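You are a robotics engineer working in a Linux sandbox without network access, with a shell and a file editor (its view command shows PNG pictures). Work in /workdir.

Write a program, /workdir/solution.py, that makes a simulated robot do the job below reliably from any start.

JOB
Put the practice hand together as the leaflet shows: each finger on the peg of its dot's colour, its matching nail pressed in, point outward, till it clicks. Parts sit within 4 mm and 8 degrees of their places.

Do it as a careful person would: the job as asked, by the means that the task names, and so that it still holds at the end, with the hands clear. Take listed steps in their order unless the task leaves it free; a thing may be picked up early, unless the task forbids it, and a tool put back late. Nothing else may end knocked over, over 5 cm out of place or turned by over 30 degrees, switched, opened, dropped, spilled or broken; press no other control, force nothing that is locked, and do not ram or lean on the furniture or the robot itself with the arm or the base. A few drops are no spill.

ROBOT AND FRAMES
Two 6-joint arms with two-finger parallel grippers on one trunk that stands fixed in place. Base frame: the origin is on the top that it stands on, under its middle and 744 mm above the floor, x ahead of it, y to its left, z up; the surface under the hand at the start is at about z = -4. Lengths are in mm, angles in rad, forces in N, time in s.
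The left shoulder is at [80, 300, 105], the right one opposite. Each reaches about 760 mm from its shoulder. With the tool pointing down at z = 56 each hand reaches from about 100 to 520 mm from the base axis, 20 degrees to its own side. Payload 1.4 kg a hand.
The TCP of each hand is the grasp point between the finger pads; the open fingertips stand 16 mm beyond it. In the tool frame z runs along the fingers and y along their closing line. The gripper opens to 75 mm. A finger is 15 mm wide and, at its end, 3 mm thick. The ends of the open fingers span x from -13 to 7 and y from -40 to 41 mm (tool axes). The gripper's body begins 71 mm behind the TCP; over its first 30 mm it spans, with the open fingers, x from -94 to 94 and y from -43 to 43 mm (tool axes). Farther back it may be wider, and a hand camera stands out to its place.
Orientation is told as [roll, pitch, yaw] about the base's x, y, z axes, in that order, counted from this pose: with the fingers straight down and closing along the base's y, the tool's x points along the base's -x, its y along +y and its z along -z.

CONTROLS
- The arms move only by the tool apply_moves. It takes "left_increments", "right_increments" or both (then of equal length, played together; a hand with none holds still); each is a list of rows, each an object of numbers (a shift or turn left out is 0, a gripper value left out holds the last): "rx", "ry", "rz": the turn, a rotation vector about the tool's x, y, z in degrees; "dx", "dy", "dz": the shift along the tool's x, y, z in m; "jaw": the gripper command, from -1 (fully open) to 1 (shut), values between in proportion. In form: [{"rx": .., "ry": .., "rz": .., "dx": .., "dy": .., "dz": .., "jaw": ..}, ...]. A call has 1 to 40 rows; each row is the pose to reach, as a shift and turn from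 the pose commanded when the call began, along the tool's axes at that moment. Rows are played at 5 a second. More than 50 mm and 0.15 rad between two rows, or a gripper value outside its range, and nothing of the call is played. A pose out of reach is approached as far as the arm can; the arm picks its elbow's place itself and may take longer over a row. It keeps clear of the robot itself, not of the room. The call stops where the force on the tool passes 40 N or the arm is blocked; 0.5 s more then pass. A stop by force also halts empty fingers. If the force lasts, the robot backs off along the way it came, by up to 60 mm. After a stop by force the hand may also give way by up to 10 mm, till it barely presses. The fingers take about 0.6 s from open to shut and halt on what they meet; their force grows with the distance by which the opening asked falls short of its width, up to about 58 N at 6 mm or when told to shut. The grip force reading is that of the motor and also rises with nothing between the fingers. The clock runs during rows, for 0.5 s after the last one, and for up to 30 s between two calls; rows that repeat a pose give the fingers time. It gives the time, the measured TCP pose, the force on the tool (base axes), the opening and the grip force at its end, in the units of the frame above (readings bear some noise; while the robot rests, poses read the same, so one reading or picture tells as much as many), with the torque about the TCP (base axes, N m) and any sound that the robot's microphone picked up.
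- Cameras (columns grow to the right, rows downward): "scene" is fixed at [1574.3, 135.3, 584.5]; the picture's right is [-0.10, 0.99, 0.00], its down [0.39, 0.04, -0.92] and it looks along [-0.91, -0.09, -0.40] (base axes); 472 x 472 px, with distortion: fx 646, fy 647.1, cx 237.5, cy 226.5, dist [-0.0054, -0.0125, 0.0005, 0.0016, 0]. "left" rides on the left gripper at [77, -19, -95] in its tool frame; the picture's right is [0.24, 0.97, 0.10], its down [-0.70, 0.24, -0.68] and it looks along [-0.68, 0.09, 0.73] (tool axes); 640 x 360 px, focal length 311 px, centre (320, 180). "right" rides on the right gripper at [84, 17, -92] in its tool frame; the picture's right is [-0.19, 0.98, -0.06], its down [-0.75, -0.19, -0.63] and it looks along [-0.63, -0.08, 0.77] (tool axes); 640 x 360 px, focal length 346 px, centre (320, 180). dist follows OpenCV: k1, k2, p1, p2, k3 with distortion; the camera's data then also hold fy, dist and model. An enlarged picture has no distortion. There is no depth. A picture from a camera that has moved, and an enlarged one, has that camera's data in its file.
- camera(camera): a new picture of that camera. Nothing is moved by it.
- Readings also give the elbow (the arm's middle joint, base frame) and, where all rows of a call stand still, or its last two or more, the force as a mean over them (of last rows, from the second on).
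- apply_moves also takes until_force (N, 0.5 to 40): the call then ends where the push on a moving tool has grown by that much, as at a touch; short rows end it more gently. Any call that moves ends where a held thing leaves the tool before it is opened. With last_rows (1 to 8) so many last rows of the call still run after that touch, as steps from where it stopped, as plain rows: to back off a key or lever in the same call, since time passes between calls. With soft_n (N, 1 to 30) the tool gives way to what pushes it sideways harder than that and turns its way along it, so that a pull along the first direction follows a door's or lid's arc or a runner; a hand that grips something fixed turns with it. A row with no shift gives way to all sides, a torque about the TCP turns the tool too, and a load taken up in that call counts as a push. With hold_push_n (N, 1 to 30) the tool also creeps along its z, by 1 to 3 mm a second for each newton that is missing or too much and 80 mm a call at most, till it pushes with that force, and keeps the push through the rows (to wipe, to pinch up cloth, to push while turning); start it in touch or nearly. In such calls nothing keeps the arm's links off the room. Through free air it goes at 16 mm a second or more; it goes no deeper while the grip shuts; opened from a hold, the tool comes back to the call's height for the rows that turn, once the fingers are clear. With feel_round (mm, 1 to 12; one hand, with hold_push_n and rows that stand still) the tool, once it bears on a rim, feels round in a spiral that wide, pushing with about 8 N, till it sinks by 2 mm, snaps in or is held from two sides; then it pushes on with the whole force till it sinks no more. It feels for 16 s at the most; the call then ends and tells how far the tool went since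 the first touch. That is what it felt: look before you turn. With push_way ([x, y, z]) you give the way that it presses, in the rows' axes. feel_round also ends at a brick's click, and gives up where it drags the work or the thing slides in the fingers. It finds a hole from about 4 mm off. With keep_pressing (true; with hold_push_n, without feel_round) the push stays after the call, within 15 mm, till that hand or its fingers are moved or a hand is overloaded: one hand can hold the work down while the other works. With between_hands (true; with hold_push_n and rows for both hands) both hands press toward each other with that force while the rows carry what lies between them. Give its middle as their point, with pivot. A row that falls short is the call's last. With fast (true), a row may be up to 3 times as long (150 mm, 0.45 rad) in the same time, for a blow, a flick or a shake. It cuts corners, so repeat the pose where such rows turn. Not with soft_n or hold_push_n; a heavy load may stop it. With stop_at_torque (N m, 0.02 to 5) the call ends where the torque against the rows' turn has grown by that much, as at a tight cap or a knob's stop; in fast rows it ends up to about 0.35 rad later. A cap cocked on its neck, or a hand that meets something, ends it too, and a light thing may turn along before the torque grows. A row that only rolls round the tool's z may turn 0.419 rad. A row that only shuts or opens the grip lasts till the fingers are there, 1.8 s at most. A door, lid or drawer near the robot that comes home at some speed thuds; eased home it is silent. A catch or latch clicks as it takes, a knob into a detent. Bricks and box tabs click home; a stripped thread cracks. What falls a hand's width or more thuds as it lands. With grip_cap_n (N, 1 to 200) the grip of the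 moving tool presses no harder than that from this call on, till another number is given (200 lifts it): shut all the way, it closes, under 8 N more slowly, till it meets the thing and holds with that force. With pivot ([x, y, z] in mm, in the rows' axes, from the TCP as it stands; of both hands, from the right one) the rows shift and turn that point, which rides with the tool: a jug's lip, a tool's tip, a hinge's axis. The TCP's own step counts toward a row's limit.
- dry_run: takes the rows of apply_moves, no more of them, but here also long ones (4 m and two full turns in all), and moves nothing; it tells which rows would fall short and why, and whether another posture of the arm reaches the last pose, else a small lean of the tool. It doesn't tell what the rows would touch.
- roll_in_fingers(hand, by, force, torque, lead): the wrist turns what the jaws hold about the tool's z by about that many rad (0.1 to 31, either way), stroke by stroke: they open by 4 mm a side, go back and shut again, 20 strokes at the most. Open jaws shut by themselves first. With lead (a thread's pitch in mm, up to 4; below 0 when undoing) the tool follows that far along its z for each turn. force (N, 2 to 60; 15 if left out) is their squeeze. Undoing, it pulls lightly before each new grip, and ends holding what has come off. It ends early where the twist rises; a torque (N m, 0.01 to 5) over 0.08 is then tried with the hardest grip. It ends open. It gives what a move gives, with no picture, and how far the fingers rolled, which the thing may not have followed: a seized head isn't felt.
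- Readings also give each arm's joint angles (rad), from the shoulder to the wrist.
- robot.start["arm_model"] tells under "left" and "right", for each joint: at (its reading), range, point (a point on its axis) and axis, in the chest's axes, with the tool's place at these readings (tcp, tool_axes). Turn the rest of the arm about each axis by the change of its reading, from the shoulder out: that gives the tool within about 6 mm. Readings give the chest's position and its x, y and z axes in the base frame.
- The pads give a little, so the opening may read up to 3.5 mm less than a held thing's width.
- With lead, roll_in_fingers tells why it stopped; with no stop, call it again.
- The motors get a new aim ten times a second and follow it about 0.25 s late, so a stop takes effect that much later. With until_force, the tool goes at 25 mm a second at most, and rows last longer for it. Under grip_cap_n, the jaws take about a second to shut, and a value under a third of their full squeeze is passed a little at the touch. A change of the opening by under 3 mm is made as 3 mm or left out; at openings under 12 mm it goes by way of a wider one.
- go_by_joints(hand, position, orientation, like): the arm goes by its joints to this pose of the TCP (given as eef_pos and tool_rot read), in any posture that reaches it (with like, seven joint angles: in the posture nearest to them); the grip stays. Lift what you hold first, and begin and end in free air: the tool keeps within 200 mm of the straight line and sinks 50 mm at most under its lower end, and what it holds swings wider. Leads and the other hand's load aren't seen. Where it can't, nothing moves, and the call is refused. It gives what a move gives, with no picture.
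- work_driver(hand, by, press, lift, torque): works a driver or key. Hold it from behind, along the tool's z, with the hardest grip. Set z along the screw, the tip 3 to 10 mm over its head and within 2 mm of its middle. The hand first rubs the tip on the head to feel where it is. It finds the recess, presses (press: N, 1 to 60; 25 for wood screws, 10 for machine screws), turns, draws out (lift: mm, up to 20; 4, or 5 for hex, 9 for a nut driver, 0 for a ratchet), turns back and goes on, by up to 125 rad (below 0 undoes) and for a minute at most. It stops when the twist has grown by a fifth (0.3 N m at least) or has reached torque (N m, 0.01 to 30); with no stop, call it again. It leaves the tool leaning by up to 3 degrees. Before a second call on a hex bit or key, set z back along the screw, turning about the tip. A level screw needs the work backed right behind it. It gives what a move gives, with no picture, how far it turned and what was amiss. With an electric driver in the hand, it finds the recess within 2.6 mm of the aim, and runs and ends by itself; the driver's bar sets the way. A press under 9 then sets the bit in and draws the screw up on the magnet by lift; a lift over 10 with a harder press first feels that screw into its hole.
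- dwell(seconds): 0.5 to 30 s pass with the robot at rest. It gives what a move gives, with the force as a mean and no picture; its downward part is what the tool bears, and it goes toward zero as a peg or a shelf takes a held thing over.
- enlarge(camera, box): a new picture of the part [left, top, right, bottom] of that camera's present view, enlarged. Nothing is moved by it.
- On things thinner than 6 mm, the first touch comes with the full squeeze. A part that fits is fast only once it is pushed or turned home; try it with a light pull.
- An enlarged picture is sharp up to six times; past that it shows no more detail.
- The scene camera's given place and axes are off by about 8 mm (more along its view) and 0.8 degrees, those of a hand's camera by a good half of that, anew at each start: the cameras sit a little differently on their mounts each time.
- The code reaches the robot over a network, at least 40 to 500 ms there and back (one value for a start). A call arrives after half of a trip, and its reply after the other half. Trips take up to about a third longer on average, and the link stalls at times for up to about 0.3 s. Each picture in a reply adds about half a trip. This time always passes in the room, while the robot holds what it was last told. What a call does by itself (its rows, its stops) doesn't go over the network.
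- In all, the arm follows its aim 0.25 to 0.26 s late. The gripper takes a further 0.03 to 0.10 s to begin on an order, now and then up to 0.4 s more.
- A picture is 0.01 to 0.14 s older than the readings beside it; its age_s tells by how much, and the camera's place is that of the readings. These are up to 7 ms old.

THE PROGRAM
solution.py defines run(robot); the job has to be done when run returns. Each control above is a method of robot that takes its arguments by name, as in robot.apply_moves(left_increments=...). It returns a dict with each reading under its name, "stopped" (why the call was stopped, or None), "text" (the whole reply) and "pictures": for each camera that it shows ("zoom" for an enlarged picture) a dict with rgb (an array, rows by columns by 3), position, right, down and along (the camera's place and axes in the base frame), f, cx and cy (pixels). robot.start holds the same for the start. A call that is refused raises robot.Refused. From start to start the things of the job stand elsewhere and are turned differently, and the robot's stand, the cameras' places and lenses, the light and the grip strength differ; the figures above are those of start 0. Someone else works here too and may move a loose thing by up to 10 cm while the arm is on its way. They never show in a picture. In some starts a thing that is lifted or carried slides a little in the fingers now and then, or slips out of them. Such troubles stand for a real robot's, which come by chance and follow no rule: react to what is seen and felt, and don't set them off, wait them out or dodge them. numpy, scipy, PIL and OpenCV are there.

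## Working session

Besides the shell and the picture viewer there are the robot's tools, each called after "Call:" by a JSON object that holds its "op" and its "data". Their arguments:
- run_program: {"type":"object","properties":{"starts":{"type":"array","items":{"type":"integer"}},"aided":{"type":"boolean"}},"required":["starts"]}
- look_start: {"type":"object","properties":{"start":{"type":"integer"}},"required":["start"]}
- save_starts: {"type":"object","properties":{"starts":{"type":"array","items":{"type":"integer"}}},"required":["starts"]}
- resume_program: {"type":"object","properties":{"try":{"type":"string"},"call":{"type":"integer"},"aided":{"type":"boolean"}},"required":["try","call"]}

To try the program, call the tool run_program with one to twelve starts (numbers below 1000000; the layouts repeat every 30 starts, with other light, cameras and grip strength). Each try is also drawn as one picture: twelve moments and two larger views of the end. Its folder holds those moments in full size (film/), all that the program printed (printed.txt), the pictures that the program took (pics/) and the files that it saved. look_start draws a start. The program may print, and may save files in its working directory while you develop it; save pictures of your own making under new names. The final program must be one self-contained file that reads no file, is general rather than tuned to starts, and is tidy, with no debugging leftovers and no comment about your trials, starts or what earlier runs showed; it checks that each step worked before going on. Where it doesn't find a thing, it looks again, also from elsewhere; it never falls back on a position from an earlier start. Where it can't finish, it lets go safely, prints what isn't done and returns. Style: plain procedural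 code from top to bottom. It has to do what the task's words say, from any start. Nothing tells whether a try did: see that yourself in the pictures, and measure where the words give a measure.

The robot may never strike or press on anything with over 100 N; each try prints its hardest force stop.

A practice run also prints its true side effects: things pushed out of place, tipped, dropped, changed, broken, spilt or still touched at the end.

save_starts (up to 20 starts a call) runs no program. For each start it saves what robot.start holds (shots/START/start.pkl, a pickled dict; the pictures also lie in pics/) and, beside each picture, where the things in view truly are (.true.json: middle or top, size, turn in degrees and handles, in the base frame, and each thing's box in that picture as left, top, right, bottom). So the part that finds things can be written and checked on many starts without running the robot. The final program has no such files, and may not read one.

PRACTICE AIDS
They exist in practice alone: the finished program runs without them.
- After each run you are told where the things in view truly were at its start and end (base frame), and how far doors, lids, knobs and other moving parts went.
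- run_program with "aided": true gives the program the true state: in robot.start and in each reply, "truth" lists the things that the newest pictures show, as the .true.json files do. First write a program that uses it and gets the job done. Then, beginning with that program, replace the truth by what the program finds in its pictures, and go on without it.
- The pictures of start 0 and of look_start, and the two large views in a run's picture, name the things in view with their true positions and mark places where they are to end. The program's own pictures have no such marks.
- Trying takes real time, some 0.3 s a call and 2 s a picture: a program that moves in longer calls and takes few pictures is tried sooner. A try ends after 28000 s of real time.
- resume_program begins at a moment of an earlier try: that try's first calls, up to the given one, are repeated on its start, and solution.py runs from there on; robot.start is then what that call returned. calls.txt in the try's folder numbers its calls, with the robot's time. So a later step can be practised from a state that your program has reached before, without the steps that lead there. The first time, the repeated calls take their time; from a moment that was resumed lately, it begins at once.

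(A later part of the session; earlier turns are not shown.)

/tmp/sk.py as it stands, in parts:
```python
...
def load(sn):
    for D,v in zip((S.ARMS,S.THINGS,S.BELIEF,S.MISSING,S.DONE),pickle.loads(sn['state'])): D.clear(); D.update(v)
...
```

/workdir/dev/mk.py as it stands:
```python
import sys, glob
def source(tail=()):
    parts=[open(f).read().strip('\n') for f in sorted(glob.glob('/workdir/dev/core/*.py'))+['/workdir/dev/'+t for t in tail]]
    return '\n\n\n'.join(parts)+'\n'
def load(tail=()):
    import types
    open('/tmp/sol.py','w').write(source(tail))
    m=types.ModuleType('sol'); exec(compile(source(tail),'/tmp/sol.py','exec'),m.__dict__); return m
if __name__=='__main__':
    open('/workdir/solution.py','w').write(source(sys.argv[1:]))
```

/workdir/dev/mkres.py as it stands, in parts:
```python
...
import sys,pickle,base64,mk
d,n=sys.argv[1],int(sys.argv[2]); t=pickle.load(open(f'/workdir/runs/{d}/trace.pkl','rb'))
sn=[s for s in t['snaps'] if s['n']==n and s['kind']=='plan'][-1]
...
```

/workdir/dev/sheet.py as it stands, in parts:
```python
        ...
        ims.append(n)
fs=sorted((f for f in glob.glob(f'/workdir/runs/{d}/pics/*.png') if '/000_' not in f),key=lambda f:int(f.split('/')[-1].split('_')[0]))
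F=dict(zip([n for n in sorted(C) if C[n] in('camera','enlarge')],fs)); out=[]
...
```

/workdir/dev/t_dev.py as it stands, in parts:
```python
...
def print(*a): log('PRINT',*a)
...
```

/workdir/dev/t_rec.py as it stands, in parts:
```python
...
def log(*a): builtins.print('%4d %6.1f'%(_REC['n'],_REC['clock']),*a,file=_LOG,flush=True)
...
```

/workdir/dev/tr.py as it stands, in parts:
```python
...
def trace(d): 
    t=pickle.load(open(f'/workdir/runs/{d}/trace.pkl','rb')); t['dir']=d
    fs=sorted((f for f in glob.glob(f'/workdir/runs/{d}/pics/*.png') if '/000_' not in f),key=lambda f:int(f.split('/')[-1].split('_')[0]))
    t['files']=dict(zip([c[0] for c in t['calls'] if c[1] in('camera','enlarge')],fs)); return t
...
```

View /workdir/pics/m.png

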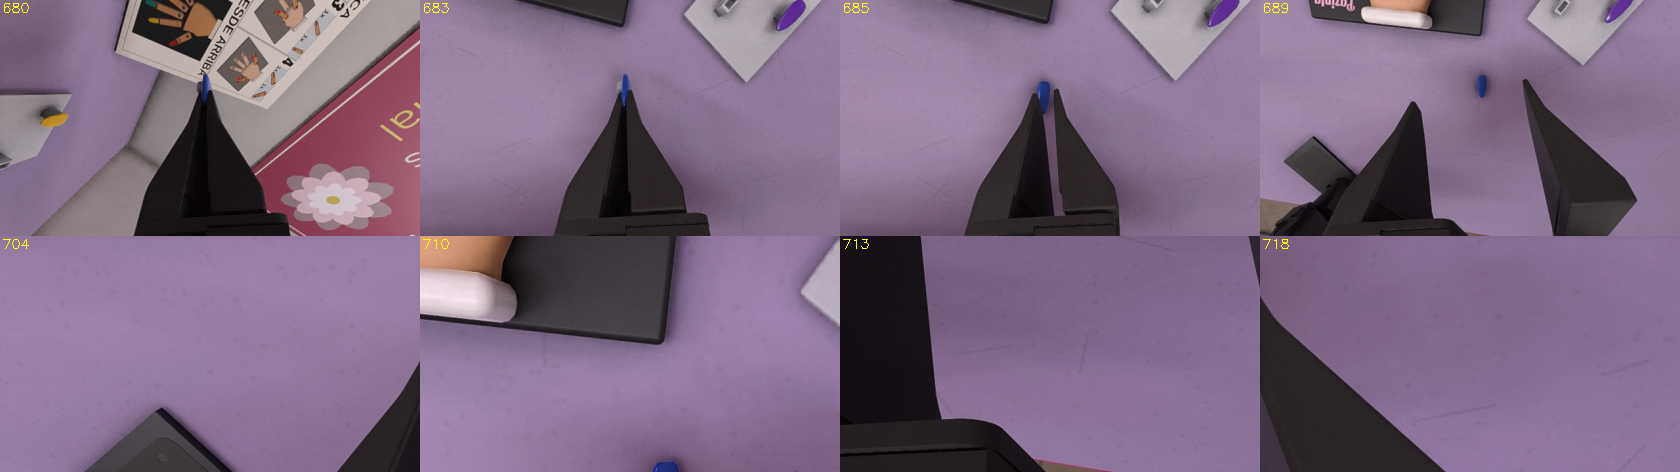

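```bash
cd /workdir && cat > dev/zs.py <<'EOF'
# zs.py RUN offset cols width n n n ... : zoom pictures by the log's call numbers
import sys,cv2,numpy as np,glob
d,off,cols,w=sys.argv[1],*map(int,sys.argv[2:5]); out=[]
for n in map(int,sys.argv[5:]):
    f=glob.glob(f'/workdir/runs/{d}/pics/%03d_*.png'%(n+off))
    if not f: print('no',n); continue
    im=cv2.resize(cv2.imread(f[0]),(w,w*9//16),interpolation=cv2.INTER_AREA); cv2.putText(im,str(n),(2,12),0,.45,(0,255,255),1); out.append(im)
while len(out)%cols: out.append(out[0]*0)
cv2.imwrite('/workdir/pics/m.png',np.vstack([np.hstack(out[i:i+cols]) for i in range(0,len(out),cols)]))
EOF
python3 - <<'EOF'
import pickle,glob
t=pickle.load(open('/workdir/runs/046_start220/trace.pkl','rb'))
ns=[c[0] for c in t['calls'] if c[1] in('camera','enlarge')]
fs=sorted(int(f.split('/')[-1].split('_')[0]) for f in glob.glob('/workdir/runs/046_start220/pics/*.png'))
print(len(ns),len(fs),fs[:8],ns[:5]); fs=fs[-len(ns):]
import itertools
print([(k,list(g)[0][0]) for k,g in itertools.groupby(zip(ns,fs),lambda p:p[1]-p[0])])
EOF
ls dev/*.py | tr '\n' ' '
```

```text
380 381 [425, 428, 429, 433, 434, 446, 447, 454] [3, 4, 8, 9, 20]
[(425, 3), (426, 20), (427, 40), (428, 65), (429, 86), (430, 112), (431, 140), (432, 168), (433, 184), (434, 214), (435, 242), (436, 269), (437, 303), (438, 332), (439, 364), (440, 389), (441, 425), (442, 472), (443, 514), (444, 559), (445, 612), (446, 657), (447, 715), (448, 771)]
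dev/calls.py dev/edge.py dev/ends.py dev/fake.py dev/final_v10.py dev/final_v12.py dev/gt.py dev/ident.py dev/k.py dev/kin.py dev/mk.py dev/mkres.py dev/mont.py dev/off.py dev/ortho.py dev/pl.py dev/plot.py dev/pr.py dev/shapes.py dev/sheet.py dev/smoke.py dev/sub.py dev/t.py dev/t_dev.py dev/t_drag.py dev/t_drop.py dev/t_ins.py dev/t_mid.py dev/t_rake.py dev/t_rec.py dev/t_stand.py dev/t_survey.py dev/t_tilt.py dev/t_top.py dev/t_wall.py dev/tb.py dev/tc.py dev/tc2.py dev/tcov.py dev/td.py dev/tf.py dev/tg.py dev/th.py dev/ti.py dev/ti2.py dev/tk.py dev/tk2.py dev/tl.py dev/tm.py dev/tm2.py dev/tn.py dev/tn2.py dev/tp.py dev/tq.py dev/tr.py dev/ts.py dev/tst.py dev/tt.py dev/tu.py dev/tv.py dev/tz.py dev/verify.py dev/viz.py dev/x0.py dev/x1.py dev/x2.py dev/zs.py 
```

```bash
cd /workdir && cat > dev/zs.py <<'EOF'
# zs.py RUN cols width n n n ... : pictures by the log's call numbers
import sys,cv2,numpy as np,glob,pickle
d,cols,w=sys.argv[1],*map(int,sys.argv[2:4]); out=[]
t=pickle.load(open(f'/workdir/runs/{d}/trace.pkl','rb')); ns=[c[0] for c in t['calls'] if c[1] in('camera','enlarge')]
F=dict(zip(ns,sorted(glob.glob(f'/workdir/runs/{d}/pics/*.png'),key=lambda f:int(f.split('/')[-1].split('_')[0]))[-len(ns):]))
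for n in map(int,sys.argv[4:]):
    if n not in F: print('no',n); continue
    im=cv2.resize(cv2.imread(F[n]),(w,w*9//16),interpolation=cv2.INTER_AREA); cv2.putText(im,str(n),(2,12),0,.45,(0,255,255),1); out.append(im)
while len(out)%cols: out.append(out[0]*0)
cv2.imwrite('/workdir/pics/m.png',np.vstack([np.hstack(out[i:i+cols]) for i in range(0,len(out),cols)]))
EOF
python3 dev/zs.py 046_start220 4 400 304 319 325 333 683 712 723 732 750 762 800 804
```

```text
no 712
no 750
```

View /workdir/pics/m.png

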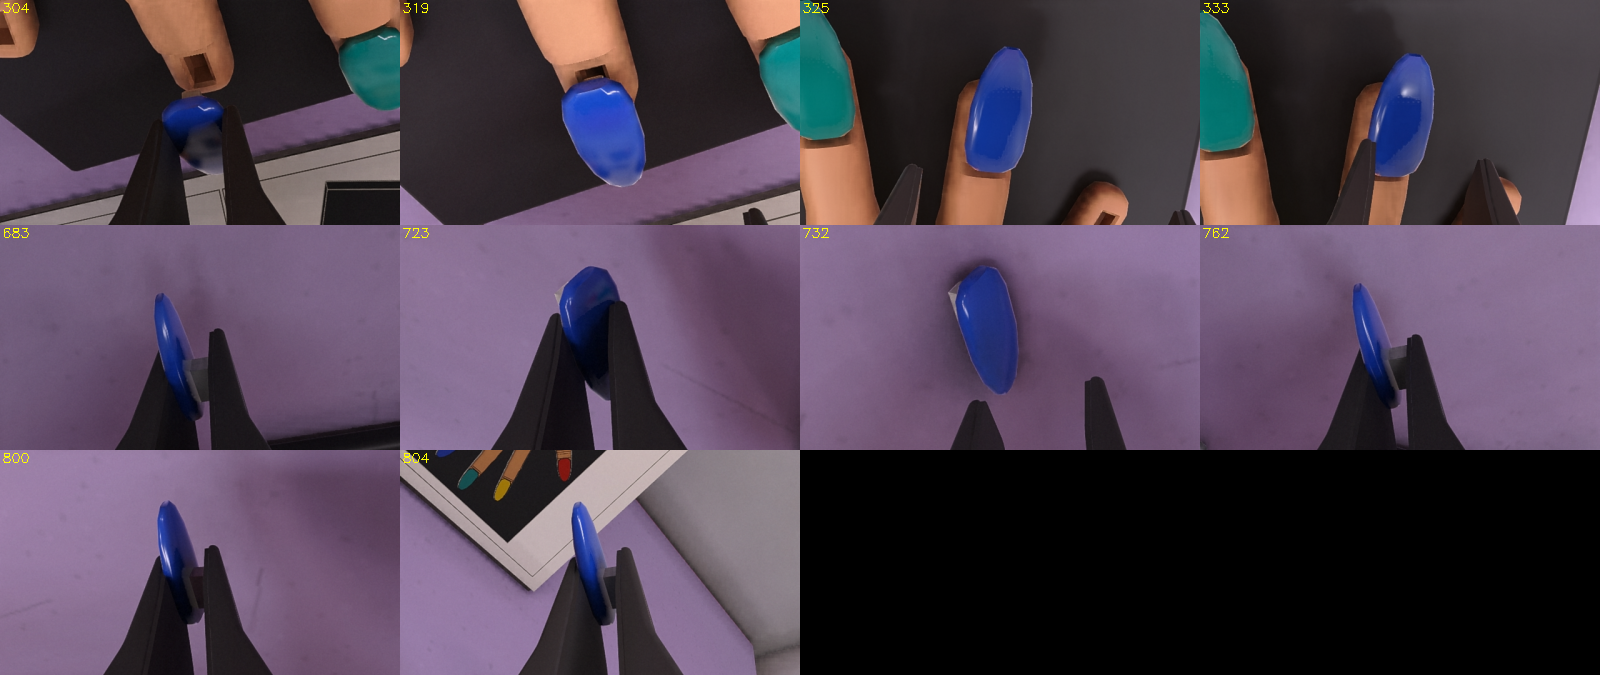

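```bash
cd /workdir && python3 - <<'EOF'
import glob,re,pickle
for f in sorted(glob.glob('runs/0[2-4]*/log.txt')):
    L=open(f).read().split('\n')
    for i,l in enumerate(L):
        m=re.search(r'STEP pick (\w+) nail (\w+) (\[.*?\]) p(-?\d+) r(-?\d+) k(-?\d+) \w (\w+)',l)
        if m and 5<abs(int(m[5]))<60:
            nx=[x for x in L[i+1:i+25] if 'STEP' in x or 'PRINT' in x][:1]
            print(f[5:17],l[:4],m[1],m[3],'p',m[4],'r',m[5],'k',m[6],m[7],'=>',re.sub(' +',' ',nx[0][12:] if nx else '')[:75])
EOF
cat dev/core/40_outline.py
```

```text
021_start37/  402 teal [ 0.5 -2.6  5. ] p 0 r 10 k 0 holder => STEP insert teal nail right [ 0.5 -2.3 4.8] p0 r10 k0 r
021_start40/  551 blue [ 0.5 -2.4  4.8] p 3 r 9 k -16 None => PRINT the blue nail is not where it was
021_start40/  569 blue [ 0.5 -2.4  4.8] p 3 r 9 k -16 None => PRINT a place is out of the left arm's reach
021_start40/  575 blue [  3.2 -13.1   3.3] p 29 r 40 k -14 None => PRINT the blue nail is not where it was
021_start40/  593 blue [  3.3 -12.6   3.4] p 33 r 42 k -14 None => PRINT the blue nail is not where it was
021_start40/  612 blue [  3.2 -13.1   3.3] p 29 r 40 k -14 None => PRINT the blue nail is not where it was
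021_start40/  631 blue [  3.3 -12.3   3.5] p 37 r 43 k -14 None => PRINT the blue nail is not where it was
021_start40/  649 blue [  3.2 -13.1   3.3] p 29 r 40 k -14 None => PRINT the blue nail is not where it was
021_start40/  667 blue [  3.3 -12.6   3.4] p 33 r 42 k -14 None => PRINT the blue nail is not where it was
021_start40/  685 blue [  3.2 -13.1   3.3] p 29 r 40 k -14 None => PRINT the blue nail is not where it was
021_start40/  704 blue [-0.4 -2.9  5.3] p -8 r -10 k 0 None => STEP set_down blue nail left [-0.3 -2.8 5.5] p-8 r-6 k0 r [218. 0. 1. 7. 18
021_start49/  641 teal [-1.4 -3.4  5.6] p -22 r -38 k 14 None => PRINT the teal nail is not where it was
021_start49/  697 teal [ 0.4 -2.8  5.2] p -8 r 10 k 0 holder => STEP insert teal nail right [ 0.7 -2.6 4.7] p-7 r9 k0 r
021_start51/  526 teal [ 1.6 -3.2  4.1] p -16 r 30 k 0 holder => PRINT something is in the way of the right hand
021_start51/  544 teal [ 0.7 -2.6  5. ] p -8 r 20 k 0 holder => PRINT something is in the way of the right hand
021_start51/  561 teal [ 0.7 -2.6  4.9] p -8 r 20 k 0 holder => PRINT something is in the way of the right hand
021_start51/  578 teal [ 1.8 -3.4  3.7] p -16 r 30 k 0 holder => PRINT something is in the way of the right hand
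021_start51/  595 teal [ 1.8 -3.4  3.7] p -16 r 30 k 0 holder => PRINT something is in the way of the right hand
021_start51/  612 teal [ 1.8 -3.4  3.7] p -16 r 30 k 0 holder => PRINT something is in the way of the right hand
021_start51/  629 teal [ 1.8 -3.4  3.7] p -16 r 30 k 0 holder => PRINT something is in the way of the right hand
021_start51/  646 teal [ 1.8 -3.4  3.8] p -16 r 30 k 0 holder => PRINT something is in the way of the right hand
021_start51/  663 teal [ 1.8 -3.4  3.8] p -16 r 30 k 0 holder => PRINT something is in the way of the right hand
021_start51/  680 teal [ 0.5 -2.7  5.5] p -16 r 20 k 0 holder => PRINT something is in the way of the right hand
021_start51/  697 teal [ 1.8 -3.4  3.8] p -16 r 30 k 0 holder => PRINT something is in the way of the right hand
021_start51/  714 teal [ 0.5 -2.7  5.5] p -16 r 20 k 0 holder => PRINT something is in the way of the right hand
022_start67/  900 teal [ 0.5 -2.6  5. ] p 0 r 10 k 0 holder => STEP insert teal nail right [ 0.6 -3. 4.3] p0 r11 k0 r
022_start67/ 1120 yellow [ 0.5 -2.6  5. ] p 0 r 10 k 0 holder => PRINT something is in the way of the right hand
022_start67/ 1137 yellow [-0.5 -2.6  5. ] p 0 r -10 k 0 holder => PRINT something is in the way of the right hand
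022_start67/ 1171 yellow [-0.4 -2.9  5.7] p -8 r -10 k 0 holder => PRINT something is in the way of the right hand
022_start67/ 1188 yellow [ 0.4 -2.3  5.5] p 8 r 10 k 0 holder => PRINT something is in the way of the right hand
022_start67/ 1205 yellow [-0.4 -2.3  5.5] p 8 r -10 k 0 holder => PRINT something is in the way of the right hand
022_start81/  549 red [ 0.5 -2.3  4.2] p 0 r 10 k 0 holder => STEP insert red nail right [ 0.2 -2.1 4.4] p0 r10 k0 t
022_start83/  880 purple [ 0.5 -2.4  4.4] p 0 r 10 k 0 holder => STEP insert purple nail left [ 0.6 -2.6 4.2] p0 r13 k0 t
023_start106  669 teal [ 0.4 -1.9  8.1] p -24 r -20 k 0 board => PRINT the teal nail is not where it was
023_start106  787 teal [  2.3 -14.8   4.2] p 4 r 43 k -12 board => PRINT the teal nail is not where it was
023_start108  590 purple [-0.5 -2.3  4.2] p 0 r -10 k 0 holder => STEP insert purple nail right [-0.6 -1. 4.2] p0 r-11 k0 t
023_start116  435 blue [-0.5 -2.4  4.3] p 0 r -10 k 0 holder => STEP insert blue nail right [-0.2 -2.5 4.6] p0 r-12 k0 t
023_start97/  323 teal [ 0.5 -2.6  5. ] p 0 r 10 k 0 holder => STEP insert teal nail right [ 0.7 -2.7 4.4] p0 r11 k0 r
024_start120  772 teal [ 0.5 -2.4  4.3] p 0 r 10 k 0 holder => STEP insert teal nail right [ 0.6 -2.9 3.7] p0 r11 k0 r
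024_start130  724 blue [-0.1 -2.2  8.2] p -30 r 10 k 16 board => PRINT the blue nail is not where it was
024_start136  766 purple [-0.8 -2.9  5.7] p -16 r -30 k 0 None => STEP hand_over purple nail right [ 1.4 -2.3 5. ] p-32 r-94 k0 t -> [ 0. -11
024_start143  687 purple [ 0.5 -2.4  4.4] p 0 r 10 k 0 holder => STEP insert purple nail left [ 0.5 -2.5 4.5] p0 r11 k0 t
024_start150  525 teal [ 0.5 -2.4  4.3] p 0 r 10 k 0 holder => STEP insert teal nail right [ 0.4 -3.6 4.3] p0 r9 k0 r
025_start162  511 teal [-1.2 -2.8  5.3] p -8 r -30 k 0 None => PRINT the teal nail is not where it was
025_start162  791 blue [ 0.3 -2.6  6.4] p -8 r 20 k 0 None => PRINT the blue nail is not where it was
025_start173  607 purple [ 0.5 -2.4  4.4] p 0 r 10 k 0 holder => STEP insert purple nail left [ 0.4 -3.1 4. ] p0 r10 k0 t
028_start156  519 purple [-0.5 -2.3  4.1] p 0 r -10 k 0 holder => STEP insert purple nail right [-0.7 -2.4 2.9] p0 r-10 k0 t
028_start157  312 teal [ 0.5 -2.6  5. ] p 0 r 10 k 0 holder => STEP insert teal nail right [ 0.5 -2. 3.9] p0 r10 k0 r
028_start161  602 purple [-0.5 -2.5  4.6] p 0 r -10 k 0 holder => STEP insert purple nail right [-0.4 -2.7 4.8] p0 r-10 k0 t
028_start180  455 teal [ 0.5 -2.4  4.3] p 0 r 10 k 0 holder => STEP insert teal nail right [ 0.5 -2.3 3.5] p0 r10 k0 r
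029_start168  523 purple [-0.5 -2.3  4.2] p 0 r -10 k 0 holder => STEP insert purple nail right [-0.5 -1.9 4.2] p0 r-12 k0 t
029_start171  605 red [ 0.5 -2.3  4.2] p 0 r 10 k 0 holder => STEP insert red nail right [ 0.2 -1.9 3.8] p0 r11 k0 t
029_start172  639 red [  0.  -14.9   6.3] p -16 r 10 k 0 None => PRINT the red nail is not where it was
029_start172  688 red [  0.  -14.9   6.3] p -16 r 10 k 0 None => PRINT the red nail is not where it was
029_start172  762 red [  0.  -14.9   6.3] p -16 r 10 k 0 None => PRINT the red nail is not where it was
029_start172  791 red [ -0.2 -14.8   6.1] p 8 r -20 k 0 None => PRINT the red nail is not where it was
029_start172  849 red [ -0.1 -14.6   7. ] p -24 r 10 k 0 None => PRINT the red nail is not where it was
029_start172  878 red [  0.  -14.9   6.3] p -16 r 10 k 0 None => PRINT the red nail is not where it was
029_start176  498 blue [-0.5 -2.4  4.3] p 0 r -10 k 0 holder => STEP insert blue nail right [-0.6 -2.6 3.2] p0 r-10 k0 t
029_start179  549 red [ 0.5 -2.4  4.3] p 0 r 10 k 0 holder => STEP insert red nail right [ 0.3 -0.9 4.3] p0 r9 k0 t
030_start172   12 red [  0.  -14.9   6.3] p -16 r 10 k 0 None => PRINT the red nail lies otherwise than it seemed
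030_start172   17 red [  0.9 -15.2   4.2] p -8 r 20 k 0 None => PRINT something is in the way of the right hand
030_start172   48 red [  0.  -14.9   6.3] p -16 r 10 k 0 None => PRINT the red nail lies otherwise than it seemed
030_start172   71 red [  1.1 -15.3   3.7] p -8 r 20 k 0 None => PRINT something is in the way of the right hand
030_start172  102 red [  0.  -14.9   6.3] p -16 r 10 k 0 None => PRINT the red nail lies otherwise than it seemed
030_start172  130 red [  0.  -14.9   6.3] p -16 r 10 k 0 None => PRINT the red nail lies otherwise than it seemed
030_start172  153 red [ 1.1 -1.1  8.8] p -32 r -32 k -15 None => PRINT the red nail is not where it was
030_start172  207 red [  3.4 -14.9   2.7] p 0 r 41 k 0 None => PRINT something is in the way of the right hand
030_start172  251 red [  0.  -14.9   6.3] p -16 r 10 k 0 None => PRINT the red nail lies otherwise than it seemed
031_start172   12 red [  0.  -14.9   6.3] p -16 r 10 k 0 None => PRINT the red nail lies otherwise than it seemed
031_start172   41 red [  1.1 -15.3   3.7] p -8 r 20 k 0 None => PRINT something is in the way of the right hand
031_start172   77 red [  0.9 -14.8   4.2] p 0 r 20 k 0 None => STEP hand_over red nail right [ 3.1 -18.2 7.5] p0 r95 k-2 r -> [ 0. -2.4 7.
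031_start172  147 red [ 0.5 -2.4  4.3] p 0 r 10 k 0 None => PRINT the red nail does not show in the jaws
032_start172   12 red [  0.  -14.9   6.3] p -16 r 10 k 0 None => PRINT the red nail lies otherwise than it seemed
032_start172   17 red [ 0.3 -6.8  3.5] p -11 r 56 k 55 None => PRINT something is in the way of the right hand
032_start172   59 red [  0.  -14.9   6.3] p -16 r 10 k 0 None => PRINT the red nail lies otherwise than it seemed
032_start172   64 red [ 0.3 -6.8  3.5] p -11 r 56 k 55 None => PRINT something is in the way of the right hand
032_start172   95 red [  1.7 -13.9   3.7] p 16 r 30 k 0 None => PRINT the red nail lies otherwise than it seemed
032_start172  100 red [  0.9 -14.8   4.2] p 0 r 20 k 0 None => PRINT something is in the way of the right hand
032_start172  217 red [ -2.6 -14.3   3.6] p 8 r -41 k 0 None => PRINT the red nail lies otherwise than it seemed
032_start172  222 red [-0.1 -6.5  5.1] p -8 r 40 k 56 None => PRINT something is in the way of the right hand
032_start172  264 red [  0.  -14.9   6.3] p -16 r 10 k 0 None => PRINT the red nail lies otherwise than it seemed
032_start172  287 red [ -0.1 -14.6   7. ] p -24 r 10 k 0 None => PRINT the red nail lies otherwise than it seemed
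032_start172  292 red [ 0.8 -7.2  2.2] p -12 r 38 k -55 None => PRINT something is in the way of the right hand
032_start172  324 red [ 0.5 -2.   8. ] p -17 r -26 k 15 None => PRINT the red nail lies otherwise than it seemed
032_start172  346 red [  0.  -14.9   6.3] p -16 r 10 k 0 None => PRINT the red nail lies otherwise than it seemed
032_start172  351 red [ 0.3 -6.8  3.6] p -11 r 56 k 55 None => PRINT something is in the way of the right hand
032_start172  383 red [  0.  -14.9   6.3] p -16 r 10 k 0 None => PRINT the red nail lies otherwise than it seemed
032_start172  388 red [ 0.8 -7.2  2.1] p -13 r 38 k -55 None => PRINT something is in the way of the right hand
032_start172  426 red [-0.2 -6.5  4.8] p -9 r 55 k 56 None => PRINT something is in the way of the right hand
032_start172  468 red [  1.7 -13.9   3.6] p 16 r 30 k 0 None => PRINT something is in the way of the right hand
033_start172   12 red [  0.  -14.9   6.3] p -16 r 10 k 0 None => PRINT the red nail lies otherwise than it seemed
034_start172   66 teal [ 0.3 -2.   7.8] p -24 r -20 k 0 None => PRINT something is in the way of the right hand
034_start172   99 teal [ 0.4 -1.9  8. ] p -24 r -20 k 0 None => PRINT something is in the way of the right hand
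034_start172  177 teal [ 0.2 -2.2  7.5] p -24 r -20 k 0 None => STEP set_down teal nail right [-0.2 -1.4 6.2] p-24 r-20 k0 t [173. -7. 1. 1
034_start172  330 blue [ 0.2 -2.3  6.4] p 8 r 20 k 0 None => PRINT the jaws have missed the blue nail
034_start172  521 blue [-0.1 -2.4  6.6] p -8 r -20 k 0 None => STEP insert blue nail left [ 0.2 -3. 5. ] p-9 r-1 k-1 t
034_start172  781 purple [ 0.1 -2.3  7.3] p -9 r -24 k 15 None => PRINT the jaws have missed the purple nail
034_start172  813 purple [ 1.2 -0.9  8.9] p -32 r -32 k -15 None => PRINT the purple nail is not where it was
034_start172  867 purple [ 0.  -2.4  7. ] p -9 r -24 k 15 None => STEP insert purple nail left [ 0.1 -3.5 5.5] p-8 r0 k-1 t
035_start182  557 purple [-0.5 -2.5  4.7] p 0 r -10 k 0 holder => STEP insert purple nail right [-0.7 -2.8 4. ] p0 r-10 k0 t
035_start186  529 purple [-0.5 -2.3  4.1] p 0 r -10 k 0 holder => STEP insert purple nail right [-0.5 -1.4 4.3] p0 r-10 k0 t
035_start187  329 teal [ 0.5 -2.6  5. ] p 0 r 10 k 0 holder => STEP insert teal nail right [ 0.5 -3. 4.5] p0 r11 k0 r
035_start210  495 teal [ 0.5 -2.4  4.3] p 0 r 10 k 0 holder => STEP insert teal nail right [ 0.6 -3.1 3. ] p0 r11 k0 r
036_start191  567 purple [-0.5 -2.5  4.6] p 0 r -10 k 0 holder => STEP insert purple nail right [-0.5 -2. 4.7] p0 r-10 k0 t
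036_start196  773 yellow [-0.2 -2.5  6.5] p -8 r -20 k 0 None => STEP set_down yellow nail right [-0.7 -2.9 4.4] p-7 r-22 k0 t [148. 19. 3. 
036_start196  833 yellow [ 0.2 -2.5  6.5] p -8 r 20 k 0 None => STEP set_down yellow nail right [-0.6 -2.9 6.6] p-5 r88 k-1 t [165. 14. 8. 
036_start196  879 yellow [ 0.5 -2.6  5.9] p -8 r 20 k 0 None => STEP set_down yellow nail right [5.6 1.3 5.6] p11 r93 k2 t [173. 22. 10. -5
036_start196  923 yellow [ 0.  -2.5  6.9] p -16 r 20 k 0 None => PRINT the left arm stopped: stopped in row 1 (left hand): the force on the 
036_start196 1076 yellow [-0.2 -2.3  8.1] p -8 r 10 k 0 None => PRINT the jaws have missed the yellow nail
036_start196 1105 yellow [ 0.2 -2.5  6.4] p -8 r 20 k 0 None => STEP set_down yellow nail right [ 0.8 -3.2 4.1] p-7 r23 k0 t [179. 10. 4. 1
036_start198  529 purple [-0.5 -2.3  4.2] p 0 r -10 k 0 holder => STEP insert purple nail right [-0.4 -2.2 3.8] p0 r-9 k0 t
036_start201  716 red [ 0.5 -2.3  4.2] p 0 r 10 k 0 holder => STEP insert red nail right [ 0.3 -2.6 3.6] p0 r10 k0 t
037_start203  536 purple [ 0.5 -2.4  4.4] p 0 r 10 k 0 holder => STEP insert purple nail left [ 0.5 -2.2 4.2] p0 r9 k0 t
037_start206  405 blue [-0.5 -2.4  4.3] p 0 r -10 k 0 holder => STEP insert blue nail right [-0.5 -2.8 3.3] p0 r-9 k0 t
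037_start209  475 red [ 0.5 -2.4  4.3] p 0 r 10 k 0 holder => STEP insert red nail right [ 0.6 -2.6 3.3] p0 r10 k0 t
037_start212  599 purple [-0.5 -2.5  4.7] p 0 r -10 k 0 holder => STEP insert purple nail right [-0.7 -2.9 4. ] p0 r-10 k0 t
037_start216  557 purple [-0.5 -2.3  4.1] p 0 r -10 k 0 holder => STEP insert purple nail right [-0.6 -2.3 3.6] p-1 r-11 k0 t
040_start221  567 purple [-0.5 -2.5  4.6] p 0 r -10 k 0 holder => STEP insert purple nail right [-0.4 -2.9 4.6] p0 r-9 k0 t
040_start226  548 blue [-0.2 -2.5  6.5] p -8 r -20 k 0 None => PRINT the right arm stopped: stopped in row 2 (right hand): the force on th
040_start226  707 blue [ 0.4 -2.6  6.1] p -8 r 20 k 0 None => PRINT the blue nail does not show in the jaws
040_start226  759 blue [-0.5 -1.3  9.6] p -24 r 10 k 0 None => PRINT the jaws have missed the blue nail
040_start226  787 blue [ 0.3 -2.5  6.3] p -8 r 20 k 0 None => STEP set_down blue nail right [ 0.6 -3. 4.6] p-7 r26 k0 t [180. 36. 4. 12. 
040_start226  830 blue [ 1.6 -2.9  4.5] p -8 r 30 k 0 None => STEP set_down blue nail right [13. 5.8 4.4] p13 r90 k-3 t [177. 36. 15. 64.
040_start226  874 blue [ 0.2 -2.5  6.5] p -8 r 20 k 0 None => STEP set_down blue nail right [ 0.2 -3. 5.2] p-8 r18 k0 t [272. 14. 1. 13. 
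040_start228  539 purple [-0.5 -2.3  4.2] p 0 r -10 k 0 holder => STEP insert purple nail right [-0.8 -1.8 3.4] p0 r-11 k0 t
040_start231  575 red [ 0.5 -2.3  4.2] p 0 r 10 k 0 holder => STEP insert red nail right [ 0.3 -2.6 4.2] p0 r10 k0 t
044_start321  152 red [  0.2 -15.    7.4] p 12 r -14 k 16 board => PRINT the red nail is not where it was
045_start321  532 red [ 0.5 -2.3  4.2] p 0 r 10 k 0 holder => PRINT the red nail lies otherwise than it seemed
046_start220  549 blue [ 2.4 -3.2  3.5] p -8 r 30 k 0 board => STEP set_down blue nail left [-1.1 -6.6 6. ] p-1 r89 k0 t [ 316. 64. 8. 52.
046_start220  666 blue [ 1.6 -3.   4.9] p -8 r 30 k 0 None => STEP set_down blue nail right [13. 5.4 5.5] p6 r90 k-2 t [ 419. -274. 14. -
046_start220  707 blue [ 0.4 -2.7  6.6] p -9 r 24 k 15 None => PRINT the blue nail does not show in the jaws
046_start220  744 blue [ 0.7 -2.8  5.7] p -8 r 20 k 0 None => PRINT the blue nail does not show in the jaws
# ---------------------------------------------------------------- measuring by outlines

def tones(rgb):
    """Two hues and a brightness, whose differences do not depend on the light."""
    r, g, b = np.moveaxis(np.log(np.asarray(rgb, np.float32) + 14), -1, 0)
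    return np.stack([(r - b) * .707, (r + b - 2 * g) * .408, (r + g + b) * .2], -1)


TONE = tones(list(PAINT.values()))


def pixels(picture, points):
    """Where points of the camera's frame show in a picture."""
    return points[..., :2] / np.maximum(points[..., 2:], 1) * picture['f'] + picture['middle']


def rays(picture, uv):
    return np.c_[(uv - picture['middle']) / picture['f'], np.ones(len(uv))]


def camera_pose(view, x=None):
    hand = view['hand']
    return place_of(hand, x) @ ARMS[hand]['mount'] @ twist(unknowns(hand, x)[LENS])


def in_camera(view, name, x=None):
    return np.linalg.solve(camera_pose(view, x), place_of(name, x))


def lens_of(picture):
    return dict(f=picture['f'], middle=np.array([picture['cx'], picture['cy']]) - 0.5,
                size=np.array(picture['rgb'].shape[1::-1]))


def develop(picture):
    return dict(lens_of(picture), rgb=picture['rgb'])


def take_view(robot, hand):
    restart(BELIEF['slot'][hand][WOBBLE], WOBBLE_SPREAD)
    picture = develop(listen(robot.camera(camera=hand))['pictures'][hand])
    return dict(hand=hand, pictures=[picture])


def enlarge(robot, view, middle, half_height):
    """Add to a view the enlarged picture around a pixel."""
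    size = view['pictures'][0]['size']
    half = size / size[1] * np.clip(half_height, size[1] / 12, size[1] / 2)
    middle = np.clip(middle, half, size - half)
    box = [int(round(v)) for v in np.r_[middle - half, middle + half]]
    view['pictures'].append(develop(listen(robot.enlarge(camera=view['hand'], box=box))['pictures']['zoom']))


def enlarge_on(robot, view, points, border):
    """Add to a view the enlarged picture that holds some places, with a border in mm."""
    picture, seen = view['pictures'][0], moved(np.linalg.inv(camera_pose(view)), points)
    uv = pixels(picture, seen)
    half = np.ptp(uv, axis=0) / 2 + border * picture['f'] / max(seen[:, 2].mean(), 50)
    enlarge(robot, view, (uv.min(0) + uv.max(0)) / 2, max(half[0] * 9 / 16, half[1]))


def pieces_shown(picture, bodies):
    """The pieces of bodies, each (pieces, pose in the camera), that lie in a picture's field."""
    shown = []
    for index, (pieces, T) in enumerate(bodies):
        back = np.linalg.inv(T)
        for piece in pieces:
            seen = moved(T, piece['corners'])
            uv = pixels(picture, seen)
            if seen[:, 2].max() > 15 and (uv.max(0) > 0).all() and (uv.min(0) < picture['size']).all():
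                shown.append((index, piece, back, uv, seen[:, 2]))
    return shown


def first_hits(picture, uv, shown):
    """The paint, the owner and the depth of what each of these pixels shows."""
    way, depth = rays(picture, uv), np.full(len(uv), np.inf)
    paint, owner = np.zeros(len(uv), int), np.full(len(uv), -1)
    for index, piece, back, corners, _ in shown:
        near = np.flatnonzero(((uv >= corners.min(0)) & (uv <= corners.max(0))).all(1))
        if len(near):
            slope = way[near] @ (piece['faces'][:, :3] @ back[:3, :3]).T + 1e-12
            cut = -(piece['faces'] @ back[:, 3]) / slope
            enter, leave = np.where(slope < 0, cut, 0).max(1), np.where(slope > 0, cut, np.inf).min(1)
            hit = (enter < leave) & (enter - piece['lead'] < depth[near])
            near = near[hit]
            depth[near], paint[near], owner[near] = enter[hit] - piece['lead'], piece['paint'], index
    return paint, owner, depth


def outline(picture, bodies, wanted):
    """Points along the visible outlines of the first `wanted` bodies, each (pieces, pose in the camera).

    A row holds: the point on its body, its pixel, the outward normal, the body, the trust, and
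    the paints inside and outside.
    """
    shown, rows = pieces_shown(picture, bodies), [np.zeros((0, 10))]
    for index, piece, _, uv, depth in shown:
        if index >= wanted or piece['trust'] == 0:
            continue
        i = cv2.convexHull(uv.astype(np.float32), returnPoints=False)[:, 0]
        j = np.roll(i, -1)
        length = np.linalg.norm(uv[j] - uv[i], axis=1) * (np.minimum(depth[i], depth[j]) > 10)
        begin = np.r_[0, np.cumsum(length)]
        step = np.clip(begin[-1] / 20, 2, 6)
        along = np.arange(step / 2, begin[-1], step)
        side = np.searchsorted(begin, along, side='right') - 1
        i, j, share = i[side], j[side], (along - begin[side]) / length[side]
        edge = uv[j] - uv[i]
        deep = (share * depth[i] / (share * depth[i] + (1 - share) * depth[j]))[:, None]
        rows.append(np.c_[piece['corners'][i] * (1 - deep) + piece['corners'][j] * deep,
                          uv[i] + share[:, None] * edge, edge[:, ::-1] * [1, -1] / length[side, None],
                          np.tile([index, piece['trust'], piece['paint']], (len(i), 1))])
    rows = np.vstack(rows)
    rows = rows[((rows[:, 3:5] > 4) & (rows[:, 3:5] < picture['size'] - 5)).all(1)]
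    probes = np.vstack([rows[:, 3:5] + k * rows[:, 5:7] for k in (-1.0, 0.3, 2.5)])
    paint, owner, _ = (a.reshape(3, -1) for a in first_hits(picture, probes, shown))
    keep = (owner[0] == rows[:, 7]) & (paint[0] == rows[:, 9]) & (paint[1] == paint[2])
    keep &= np.linalg.norm(TONE[paint[0]] - TONE[paint[2]], axis=1) > 0.12
    return np.c_[rows, paint[2]][keep]


def edges(soft, rows, scan):
    """How far along its normal each outline point's edge shows, in pixels, and how clearly."""
    steps, each = np.arange(-scan - 4, scan + 5), np.arange(len(rows))
    grid = (rows[:, None, 3:5] + steps[:, None] * rows[:, None, 5:7]).astype(np.float32)
    rgb = cv2.remap(soft, grid, None, cv2.INTER_LINEAR, borderMode=cv2.BORDER_REPLICATE)
    contrast = TONE[rows[:, 9].astype(int)] - TONE[rows[:, 10].astype(int)]
    full = np.linalg.norm(contrast, axis=1)
    level = np.einsum('nsk,nk->ns', tones(rgb), contrast / full[:, None] ** 2)
    level = (level[:, :-2] + level[:, 1:-1] + level[:, 2:]) / 3
    fall = level[:, 1:-5] - level[:, 5:-1]
    best = np.argmax(fall * (1 - 0.4 * (steps[4:-4] / scan) ** 2), axis=1)
    near = rgb[each[:, None], best[:, None] + np.arange(9)]
    level = np.einsum('nsk,nk->ns', near, near[:, 1:3].mean(1) - near[:, 6:8].mean(1))
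    slope = level[:, :-2] - level[:, 2:]
    peak = np.argmax(slope[:, 1:-1], axis=1) + 1
    a, b, c = slope[each, peak - 1], slope[each, peak], slope[each, peak + 1]
    offset = best - scan + peak - 3 + np.clip(0.5 * (a - c) / np.minimum(a - 2 * b + c, -1e-6), -1, 1)
    strength = fall[each, best] * (best > 0) * (best < 2 * scan)
    return offset, np.where(strength > np.minimum(0.2, 0.11 / full), np.minimum(2 * strength, 1), 0)


def sensitivity(view, name):
    """The unknowns that move a thing in a camera's frame, and how each changes its pose there."""
    slot = np.sort(np.concatenate([BELIEF['slot'][key] for key in {view['hand'], 'size', *carriers(name)}]))
    nudged = BELIEF['x'] + 1e-5 * np.eye(len(BELIEF['x']))[slot]
    change = np.array([in_camera(view, name, x) for x in nudged]) - in_camera(view, name)
    return slot, change[:, :3].reshape(-1, 12).T / 1e-5


def scene_of(view, names, x=None):
    return [(jaw_shape(ARMS[name]['opening']) if name in HANDS else SHAPES[name][0], in_camera(view, name, x))
            for name in names]


def doubt_of(view, name):
    """How far, in mm, a thing may show from where it is expected in a view."""
    slot, link = sensitivity(view, name)
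    corners = corners_of(name) if name in NAMES else np.zeros((1, 3))
    J = np.einsum('ijs,nj->nis', link.reshape(3, 4, -1)[:2], np.c_[corners, np.ones(len(corners))])
    return 1 + 2.5 * np.sqrt(((J @ BELIEF['cov'][np.ix_(slot, slot)]) * J).sum((1, 2)).mean())


def fit(view, names, doubt, guess=None):
    """Fit things to a view, from the belief or a guess that has them up to `doubt` mm off.

    Gives the new mean and covariance, and the share of each thing's outline that was found.
    """
    start, cov = BELIEF['x'], BELIEF['cov']
    x, links = start if guess is None else guess, [sensitivity(view, name) for name in names]
    bodies = names + [other for other in [*HANDS, *THINGS] if other not in names]
    softs = [cv2.GaussianBlur(p['rgb'].astype(np.float32), (0, 0), 0.8) for p in view['pictures']]
    for width in [doubt] + [w for w in doubt * 0.62 ** np.arange(12) if w > 0.5] + [0.4, 0.4]:
        scene = scene_of(view, bodies, x)
        H, g, tally = np.zeros_like(cov), np.zeros_like(x), np.zeros((len(names), 2))
        for picture, soft in zip(view['pictures'], softs):
            found = outline(picture, scene, len(names))
            for index, (slot, link) in enumerate(links):
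                rows = found[found[:, 7] == index]
                if not len(rows):
                    continue
                seen = moved(scene[index][1], rows[:, :3])
                zoom = picture['f'] / seen[:, 2]
                trust = rows[:, 8] * np.where((rows[:, 2] < 4.5) & (names[index] in NAMES), 0.5, 1)
                noise = np.hypot(0.5, 0.1 * zoom / trust)
                scan = int(np.clip(np.median(np.maximum(width * zoom, 2.5 * noise)), 3, 90))
                offset, clear = edges(soft, rows, scan)
                weight = 0.1 * clear * trust / noise ** 2
                weight /= (1 + (offset / np.maximum(1.5 * noise, 0.5 * scan * (width > 0.5))) ** 2) ** 2
                normal = rows[:, 5:7]
                slope = zoom[:, None] * np.c_[normal, -(normal * seen[:, :2]).sum(1) / seen[:, 2]]
                J = (slope[:, :, None] * np.c_[rows[:, :3], np.ones(len(rows))][:, None]).reshape(-1, 12) @ link
                H[np.ix_(slot, slot)] += J.T @ (J * weight[:, None])
                g[slot] += J.T @ (weight * offset)
                tally[index] += trust @ ((clear > 0) & (abs(offset) < 2.2 * noise)), trust.sum()
        gain = np.linalg.solve(np.eye(len(x)) + cov @ H, cov)
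        x = start + gain @ (g + H @ (x - start))
    shares = {name: good / count for name, (good, count) in zip(names, tally) if count > 8}
    return x, (gain + gain.T) / 2, shares


def enough(name):
    """The share of its outline that has to show for a thing to count as seen."""
    return 0.45 if carriers(name)[-1] in HANDS else 0.7 if name in PARTS else 0.5


def measure(view, names, least=None):
    """Update the belief by those of the things that a view confirms, and give their names."""
    names = list(names)
    while names:
        x, cov, shares = fit(view, names, min(max(doubt_of(view, name) for name in names), 25))
        unseen = [name for name in shares if shares[name] < (least or enough(name))]
        if not unseen:
            BELIEF.update(x=x, cov=cov)
            return list(shares)
        names.remove(min(unseen, key=shares.get))
    return []
```

```bash
cd /workdir/dev && grep -l "places_in_jaws" *.py; cat off.py; cat viz.py | head -40; cat th.py | head -40
```

```text
final_v10.py
final_v12.py
from ortho import *
from edge import *
import shapes as S, os
import scipy.sparse as sp
np.set_printoptions(precision=2,suppress=True,linewidth=200)
def twist(d): return pose(Rot.from_rotvec(d[3:]).as_matrix(),d[:3])
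def loadP():
    P={k:np.array(v[0],float) for k,v in S.P0.items()}
    if os.path.exists('/workdir/dev/P.pkl'):
        for k,v in pickle.load(open('/workdir/dev/P.pkl','rb')).items():
            if k in P and P[k].shape==v.shape: P[k]=v
    return P
def saveP(P): pickle.dump(P,open('/workdir/dev/P.pkl','wb'))
def build(fn,P,mute=False): return [piece(v,c,0 if mute else w,l) for v,c,w,l in fn(P)]
def bundle(views,objs,P,free,sched,step=5,flat=False):
    """views: dict(C0,C,sig(6),pivot,pics,objs(list of keys),mask(list of (fn,M cam))); objs: key->dict(fn,T0,T,sig,s)"""
    idx={};n=0
    for k in free: idx[k]=n; n+=P[k].size
    ns=n
    for k in objs: idx['o',k]=n; n+=6
    for k in range(len(views)): idx['v',k]=n; n+=6
    for reach in sched:
        for o in objs.values():
            raw=o['fn'](P); o['pieces']=[piece(*x) for x in raw]; o['V']=np.vstack([x[0] for x in raw]); o['off']=np.cumsum([0]+[len(x[0]) for x in raw]); o['dV']=[];o['dI']=[]
            for k in free:
                for j in range(P[k].size):
                    P[k].flat[j]+=1e-4; d=(np.vstack([x[0] for x in o['fn'](P)])-o['V'])/1e-4; P[k].flat[j]-=1e-4
                    if np.abs(d).max()>1e-6: o['dV'].append(d); o['dI'].append(idx[k]+j)
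            o['dV']=np.array(o['dV']).reshape(-1,len(o['V']),3)
        H=np.zeros((n,n)); g=np.zeros(n); allr=[]
        for vi,v in enumerate(views):
            Ci=np.linalg.inv(v['C']); v['res']=[]
            if 'mp' not in v: v['mp']=[(build(fn,P,True),M) for fn,M in v.get('mask',[])]
            for pic in v['pics']:
                keys=pic.get('objs',v['objs'])
                things=[(objs[k]['pieces'],Ci@objs[k]['T']@np.diag([objs[k]['s']]*3+[1])) for k in keys]+v['mp']
                r,out=outline(pic,things,step)
                pic['dr']=None
                if not len(r): continue
                zoom=pic['f']/320; R=max(3,reach*zoom)
                off,w,_=edges(pic,r,out,R)
                sg=np.hypot(0.5,0.1*pic['f']/r[:,4]); c=np.maximum(sg*1.5,R*0.35 if reach>2 else 0)
                w=w*(1 if flat else r[:,11]**2)/sg**2/(1+(off/c)**2)**2*0.1
                pic['dr']=(r,off,w)
                for t,k in enumerate(keys):
                    m=(r[:,8]==t)&(w>0)
                    if not m.any(): continue
                    o=objs[k]; q=r[m]; i=o['off'][q[:,9].astype(int)]+q[:,6].astype(int); j=o['off'][q[:,9].astype(int)]+q[:,7].astype(int); a=q[:,5:6]
                    X=(o['V'][i]*(1-a)+o['V'][j]*a)*o['s']; M=Ci@o['T']; cc=X@M[:3,:3].T+M[:3,3]
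                    gc=pic['f']/cc[:,2:]*np.c_[q[:,2:4],-(q[:,2:4]*cc[:,:2]).sum(1)/cc[:,2]]; go=gc@M[:3,:3]
                    Js=np.einsum('pnk,nk->np',o['dV'][:,i]*(1-a)+o['dV'][:,j]*a,go)*o['s']
                    J=np.c_[Js,go,np.cross(X,go),-gc,-np.cross(cc,gc)]
                    I=np.r_[o['dI'],idx['o',k]+np.arange(6),idx['v',vi]+np.arange(6)].astype(int)
                    ww=w[m]*np.where((X[:,2]<4.5)&(out[m]==0)&(q[:,10]!=2),0.7 if flat else 0.15,1)
                    H[np.ix_(I,I)]+=J.T@(J*ww[:,None]); g[I]+=J.T@(ww*off[m]); v['res'].append(off[m]*cc[:,2]/pic['f'])
            v['res']=np.concatenate(v['res']) if v['res'] else np.zeros(1); allr.append(v['res'])
        for k in free:
            sg=np.broadcast_to(np.array(S.P0[k][1],float),P[k].shape).ravel(); I=idx[k]+np.arange(P[k].size)
            H[I,I]+=1/sg**2; g[I]+=(np.array(S.P0[k][0],float)-P[k]).ravel()/sg**2
        for key,T,T0,sg,piv in [(('o',k),o['T'],o['T0'],o['sig'],np.zeros(3)) for k,o in objs.items()]+[(('v',k),v['C'],v['C0'],v['sig'],v['pivot']) for k,v in enumerate(views)]:
            D=np.linalg.inv(T)@T0; e=np.r_[D[:3,:3]@piv+D[:3,3]-piv,Rot.from_matrix(D[:3,:3]).as_rotvec()]; I=idx[key]+np.arange(6)
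            J=np.eye(6); J[:3,3:]=np.cross(np.eye(3),piv).T; J/=np.array(sg)[:,None]
            H[np.ix_(I,I)]+=J.T@J; g[I]+=J.T@(e/sg)
        d=np.linalg.solve(H,g)
        for k in free: P[k]+=d[idx[k]:idx[k]+P[k].size].reshape(P[k].shape)
        for k,o in objs.items(): o['T']=o['T']@twist(d[idx['o',k]:][:6])
        for k,v in enumerate(views): v['C']=v['C']@twist(d[idx['v',k]:][:6])
    a=np.abs(np.concatenate(allr)); print('reach',reach,'n',len(a),'med mm %.3f'%np.median(a),'p90 %.3f'%np.percentile(a,90))
    return {k:np.sqrt(np.diag(np.linalg.inv(H)))[idx[k]:idx[k]+P[k].size].reshape(P[k].shape) for k in free}
def drawn(pic):
    im=pic['rgb'][...,::-1].copy()
    if pic.get('dr') is None: return im
    r,off,w=pic['dr']
    for q,o,ww in zip(r,off,w):
        c=(0,0,255) if ww==0 else (0,255,0) if abs(o)<1.5 else (255,255,0)
        cv2.line(im,(int(round(q[0])),int(round(q[1]))),(int(round(q[0]+o*q[2]*(ww>0))),int(round(q[1]+o*q[3]*(ww>0)))),c,1)
    return im
FN=dict(zip(S.COL,['practice thumb','practice index finger','practice middle finger','practice ring finger','practice little finger']))
def scale_of(T):
    b=T['practice hand board']['size']; return (b[0]+b[1]+T['nail holder']['size'][1])/631
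def world(T):
    s=scale_of(T); sig=[.3,.3,.3,1e-4,1e-4,.005]; O={}
    def add(k,fn,t): O[k]=dict(fn=fn,T=tpose(t),T0=tpose(t),sig=sig,s=s)
    add('board',S.board,T['practice hand board']); add('holder',S.holder,T['nail holder'])
    for i,c in enumerate(S.COL):
        if FN[c] in T: add(c,lambda P,i=i:S.finger(P,i),T[FN[c]])
    return O
def mkview(e,keys):
    C=cam(e['pics'][0]); h=e['h']; T=read_pose(e['r'],h); M=np.linalg.inv(C)@T; w=e['r'][h+'_grip_width']
    return dict(C=C.copy(),C0=C,sig=[8,8,8,.06,.06,.06],pivot=M[:3,3],pics=e['pics'],objs=keys,mask=[(lambda P:S.jaws(P,w),M)],T=T,h=h,e=e)
def shift_search(v,objs,P,span=72):
    pic=v['pics'][0]; Ci=np.linalg.inv(v['C'])
    for o in objs.values():
        if 'pieces' not in o: o['pieces']=build(o['fn'],P)
    things=[(objs[k]['pieces'],Ci@objs[k]['T']@np.diag([objs[k]['s']]*3+[1])) for k in v['objs']]
    r,out=outline(pic,things,5)
    t=tones(cv2.GaussianBlur(pic['rgb'].astype('f4'),(0,0),2)); d=TONE[r[:,10].astype(int)]-TONE[out]; d/=np.maximum((d*d).sum(1,keepdims=True),.1)
    g=np.arange(-span,span+1,3); sh=np.stack(np.meshgrid(g,g),-1).reshape(-1,1,2); best=(-1e9,)
    c=np.array([320,180])
    for a in (-.05,0,.05):
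      for sc in (.95,1,1.05):
        u=(r[:,:2]-c)@np.array([[np.cos(a),np.sin(a)],[-np.sin(a),np.cos(a)]])*sc+c
        smp=lambda q:cv2.remap(t,(q+sh).astype('f4'),None,cv2.INTER_NEAREST,borderMode=cv2.BORDER_REPLICATE)
        e=smp(u-4*r[:,2:4])-smp(u+4*r[:,2:4]); pr=(e*d).sum(-1); cs=pr/(np.linalg.norm(e,axis=-1)*np.linalg.norm(d,axis=1)+1e-6)
        s=(np.clip(pr,0,.6)*(cs>.8)*r[:,11]).sum(1); k=s.argmax()
        if s[k]>best[0]: best=(s[k],sh[k,0],a,sc)
    _,s,a,sc=best
    v['C']=v['C']@twist(np.r_[0,0,np.median(r[:,4])*(1-1/sc),s[1]/pic['f']*.92,-s[0]/pic['f']*.95,-a])
    return best
def load10(tags,starts=(7,9,17),minq=.33):
    R=pickle.load(open('/workdir/dev/C10.pkl','rb')); V=[];O={}
    for st in starts:
        L=pickle.load(open(f'/workdir/runs/010_start{st}/log.pkl','rb'))
        o={(st,k):x for k,x in world(truth(st)).items()}; O.update(o)
        for k,e in enumerate(L):
            if (st,k) in R and R[st,k][1]>minq and any(t in e['tag'] for t in tags):
                v=mkview(e,list(o)); v['C']=R[st,k][0].copy(); v['key']=(st,k); V.append(v)
    return V,O
def save10(V):
    R=pickle.load(open('/workdir/dev/C10.pkl','rb'))
    for v in V: R[v['key']]=(v['C'],R[v['key']][1])
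    pickle.dump(R,open('/workdir/dev/C10.pkl','wb'))
import cv2,numpy as np
def overlay(S,view,names,k=0,x=None,span=4):
    p=view['pictures'][k]; im=p['rgb'][...,::-1].copy()
    bodies=list(names)+[o for o in [*S.HANDS,*S.THINGS] if o not in names]
    scene=S.scene_of(view,bodies,x)
    rows=S.outline(p,scene,len(names))
    if len(rows):
        o,c=S.edges(cv2.GaussianBlur(p['rgb'].astype('f4'),(0,0),.8),rows,span)
        for r,a,b in zip(rows,o,c):
            col=(0,0,255) if b==0 else (0,255,0) if abs(a)<1.5 else (255,255,0)
            u=r[3:5]; v=u+a*r[5:7]*(b>0)
            cv2.line(im,tuple(int(round(t)) for t in u),tuple(int(round(t)) for t in v),col,1)
    return im
# handover planning for each lie
import mk,gt,numpy as np,time,itertools,sys
np.set_printoptions(precision=1,suppress=True,linewidth=200)
S=mk.load(); gt.setup(S,7); S.MISSING.clear()
g_=lambda g:'%s p%d r%d k%d %s'%(S.moved(g,(0,0,S.JAW_TIP)).round(),np.degrees(np.arcsin(np.clip(g[1,2],-1,1))),np.degrees(np.arctan2(g[0,2],-g[2,2])),np.degrees(g[1,1]),'rt'[int(g[1,0]<0)])
for name in sys.argv[1:]:
    if 'nail' in name:
        for c in S.COLOURS: S.put(c+' finger',*S.seat_of(c+' finger'),[0]*6)
    for k,lie in enumerate(S.lies(name,None)[1:]):
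        S.put(name,None,S.at(250,-120 if 'finger' in name else 250,0,k*1.3)@lie,[0]*6); t=time.time()
        if 'finger' in name: S.THINGS.pop('holder',0); [S.THINGS.pop(n,0) for n in S.PARTS[5:]]
        try: hand,grip=S.best_pick(name)
        except RuntimeError as e: print(name,k,e); continue
        S.put(name,hand,np.linalg.inv(grip),[0]*6)
        S.set_down=lambda *a:'down'; S.put_aside=lambda *a:'ASIDE'; S.hand_over=lambda r,n,h,c,s:('over',g_(c),s[:3,3].round(),S.posture(S.ARMS[h],s@grip),S.posture(S.ARMS[S.other_hand(h)],s@c))
        print(name,k,hand,g_(grip),*np.atleast_1d(np.array(S.change_grip(None,name,hand,S.seatings(name)[0]),object)),'%.0fs'%(time.time()-t),flush=True)
```

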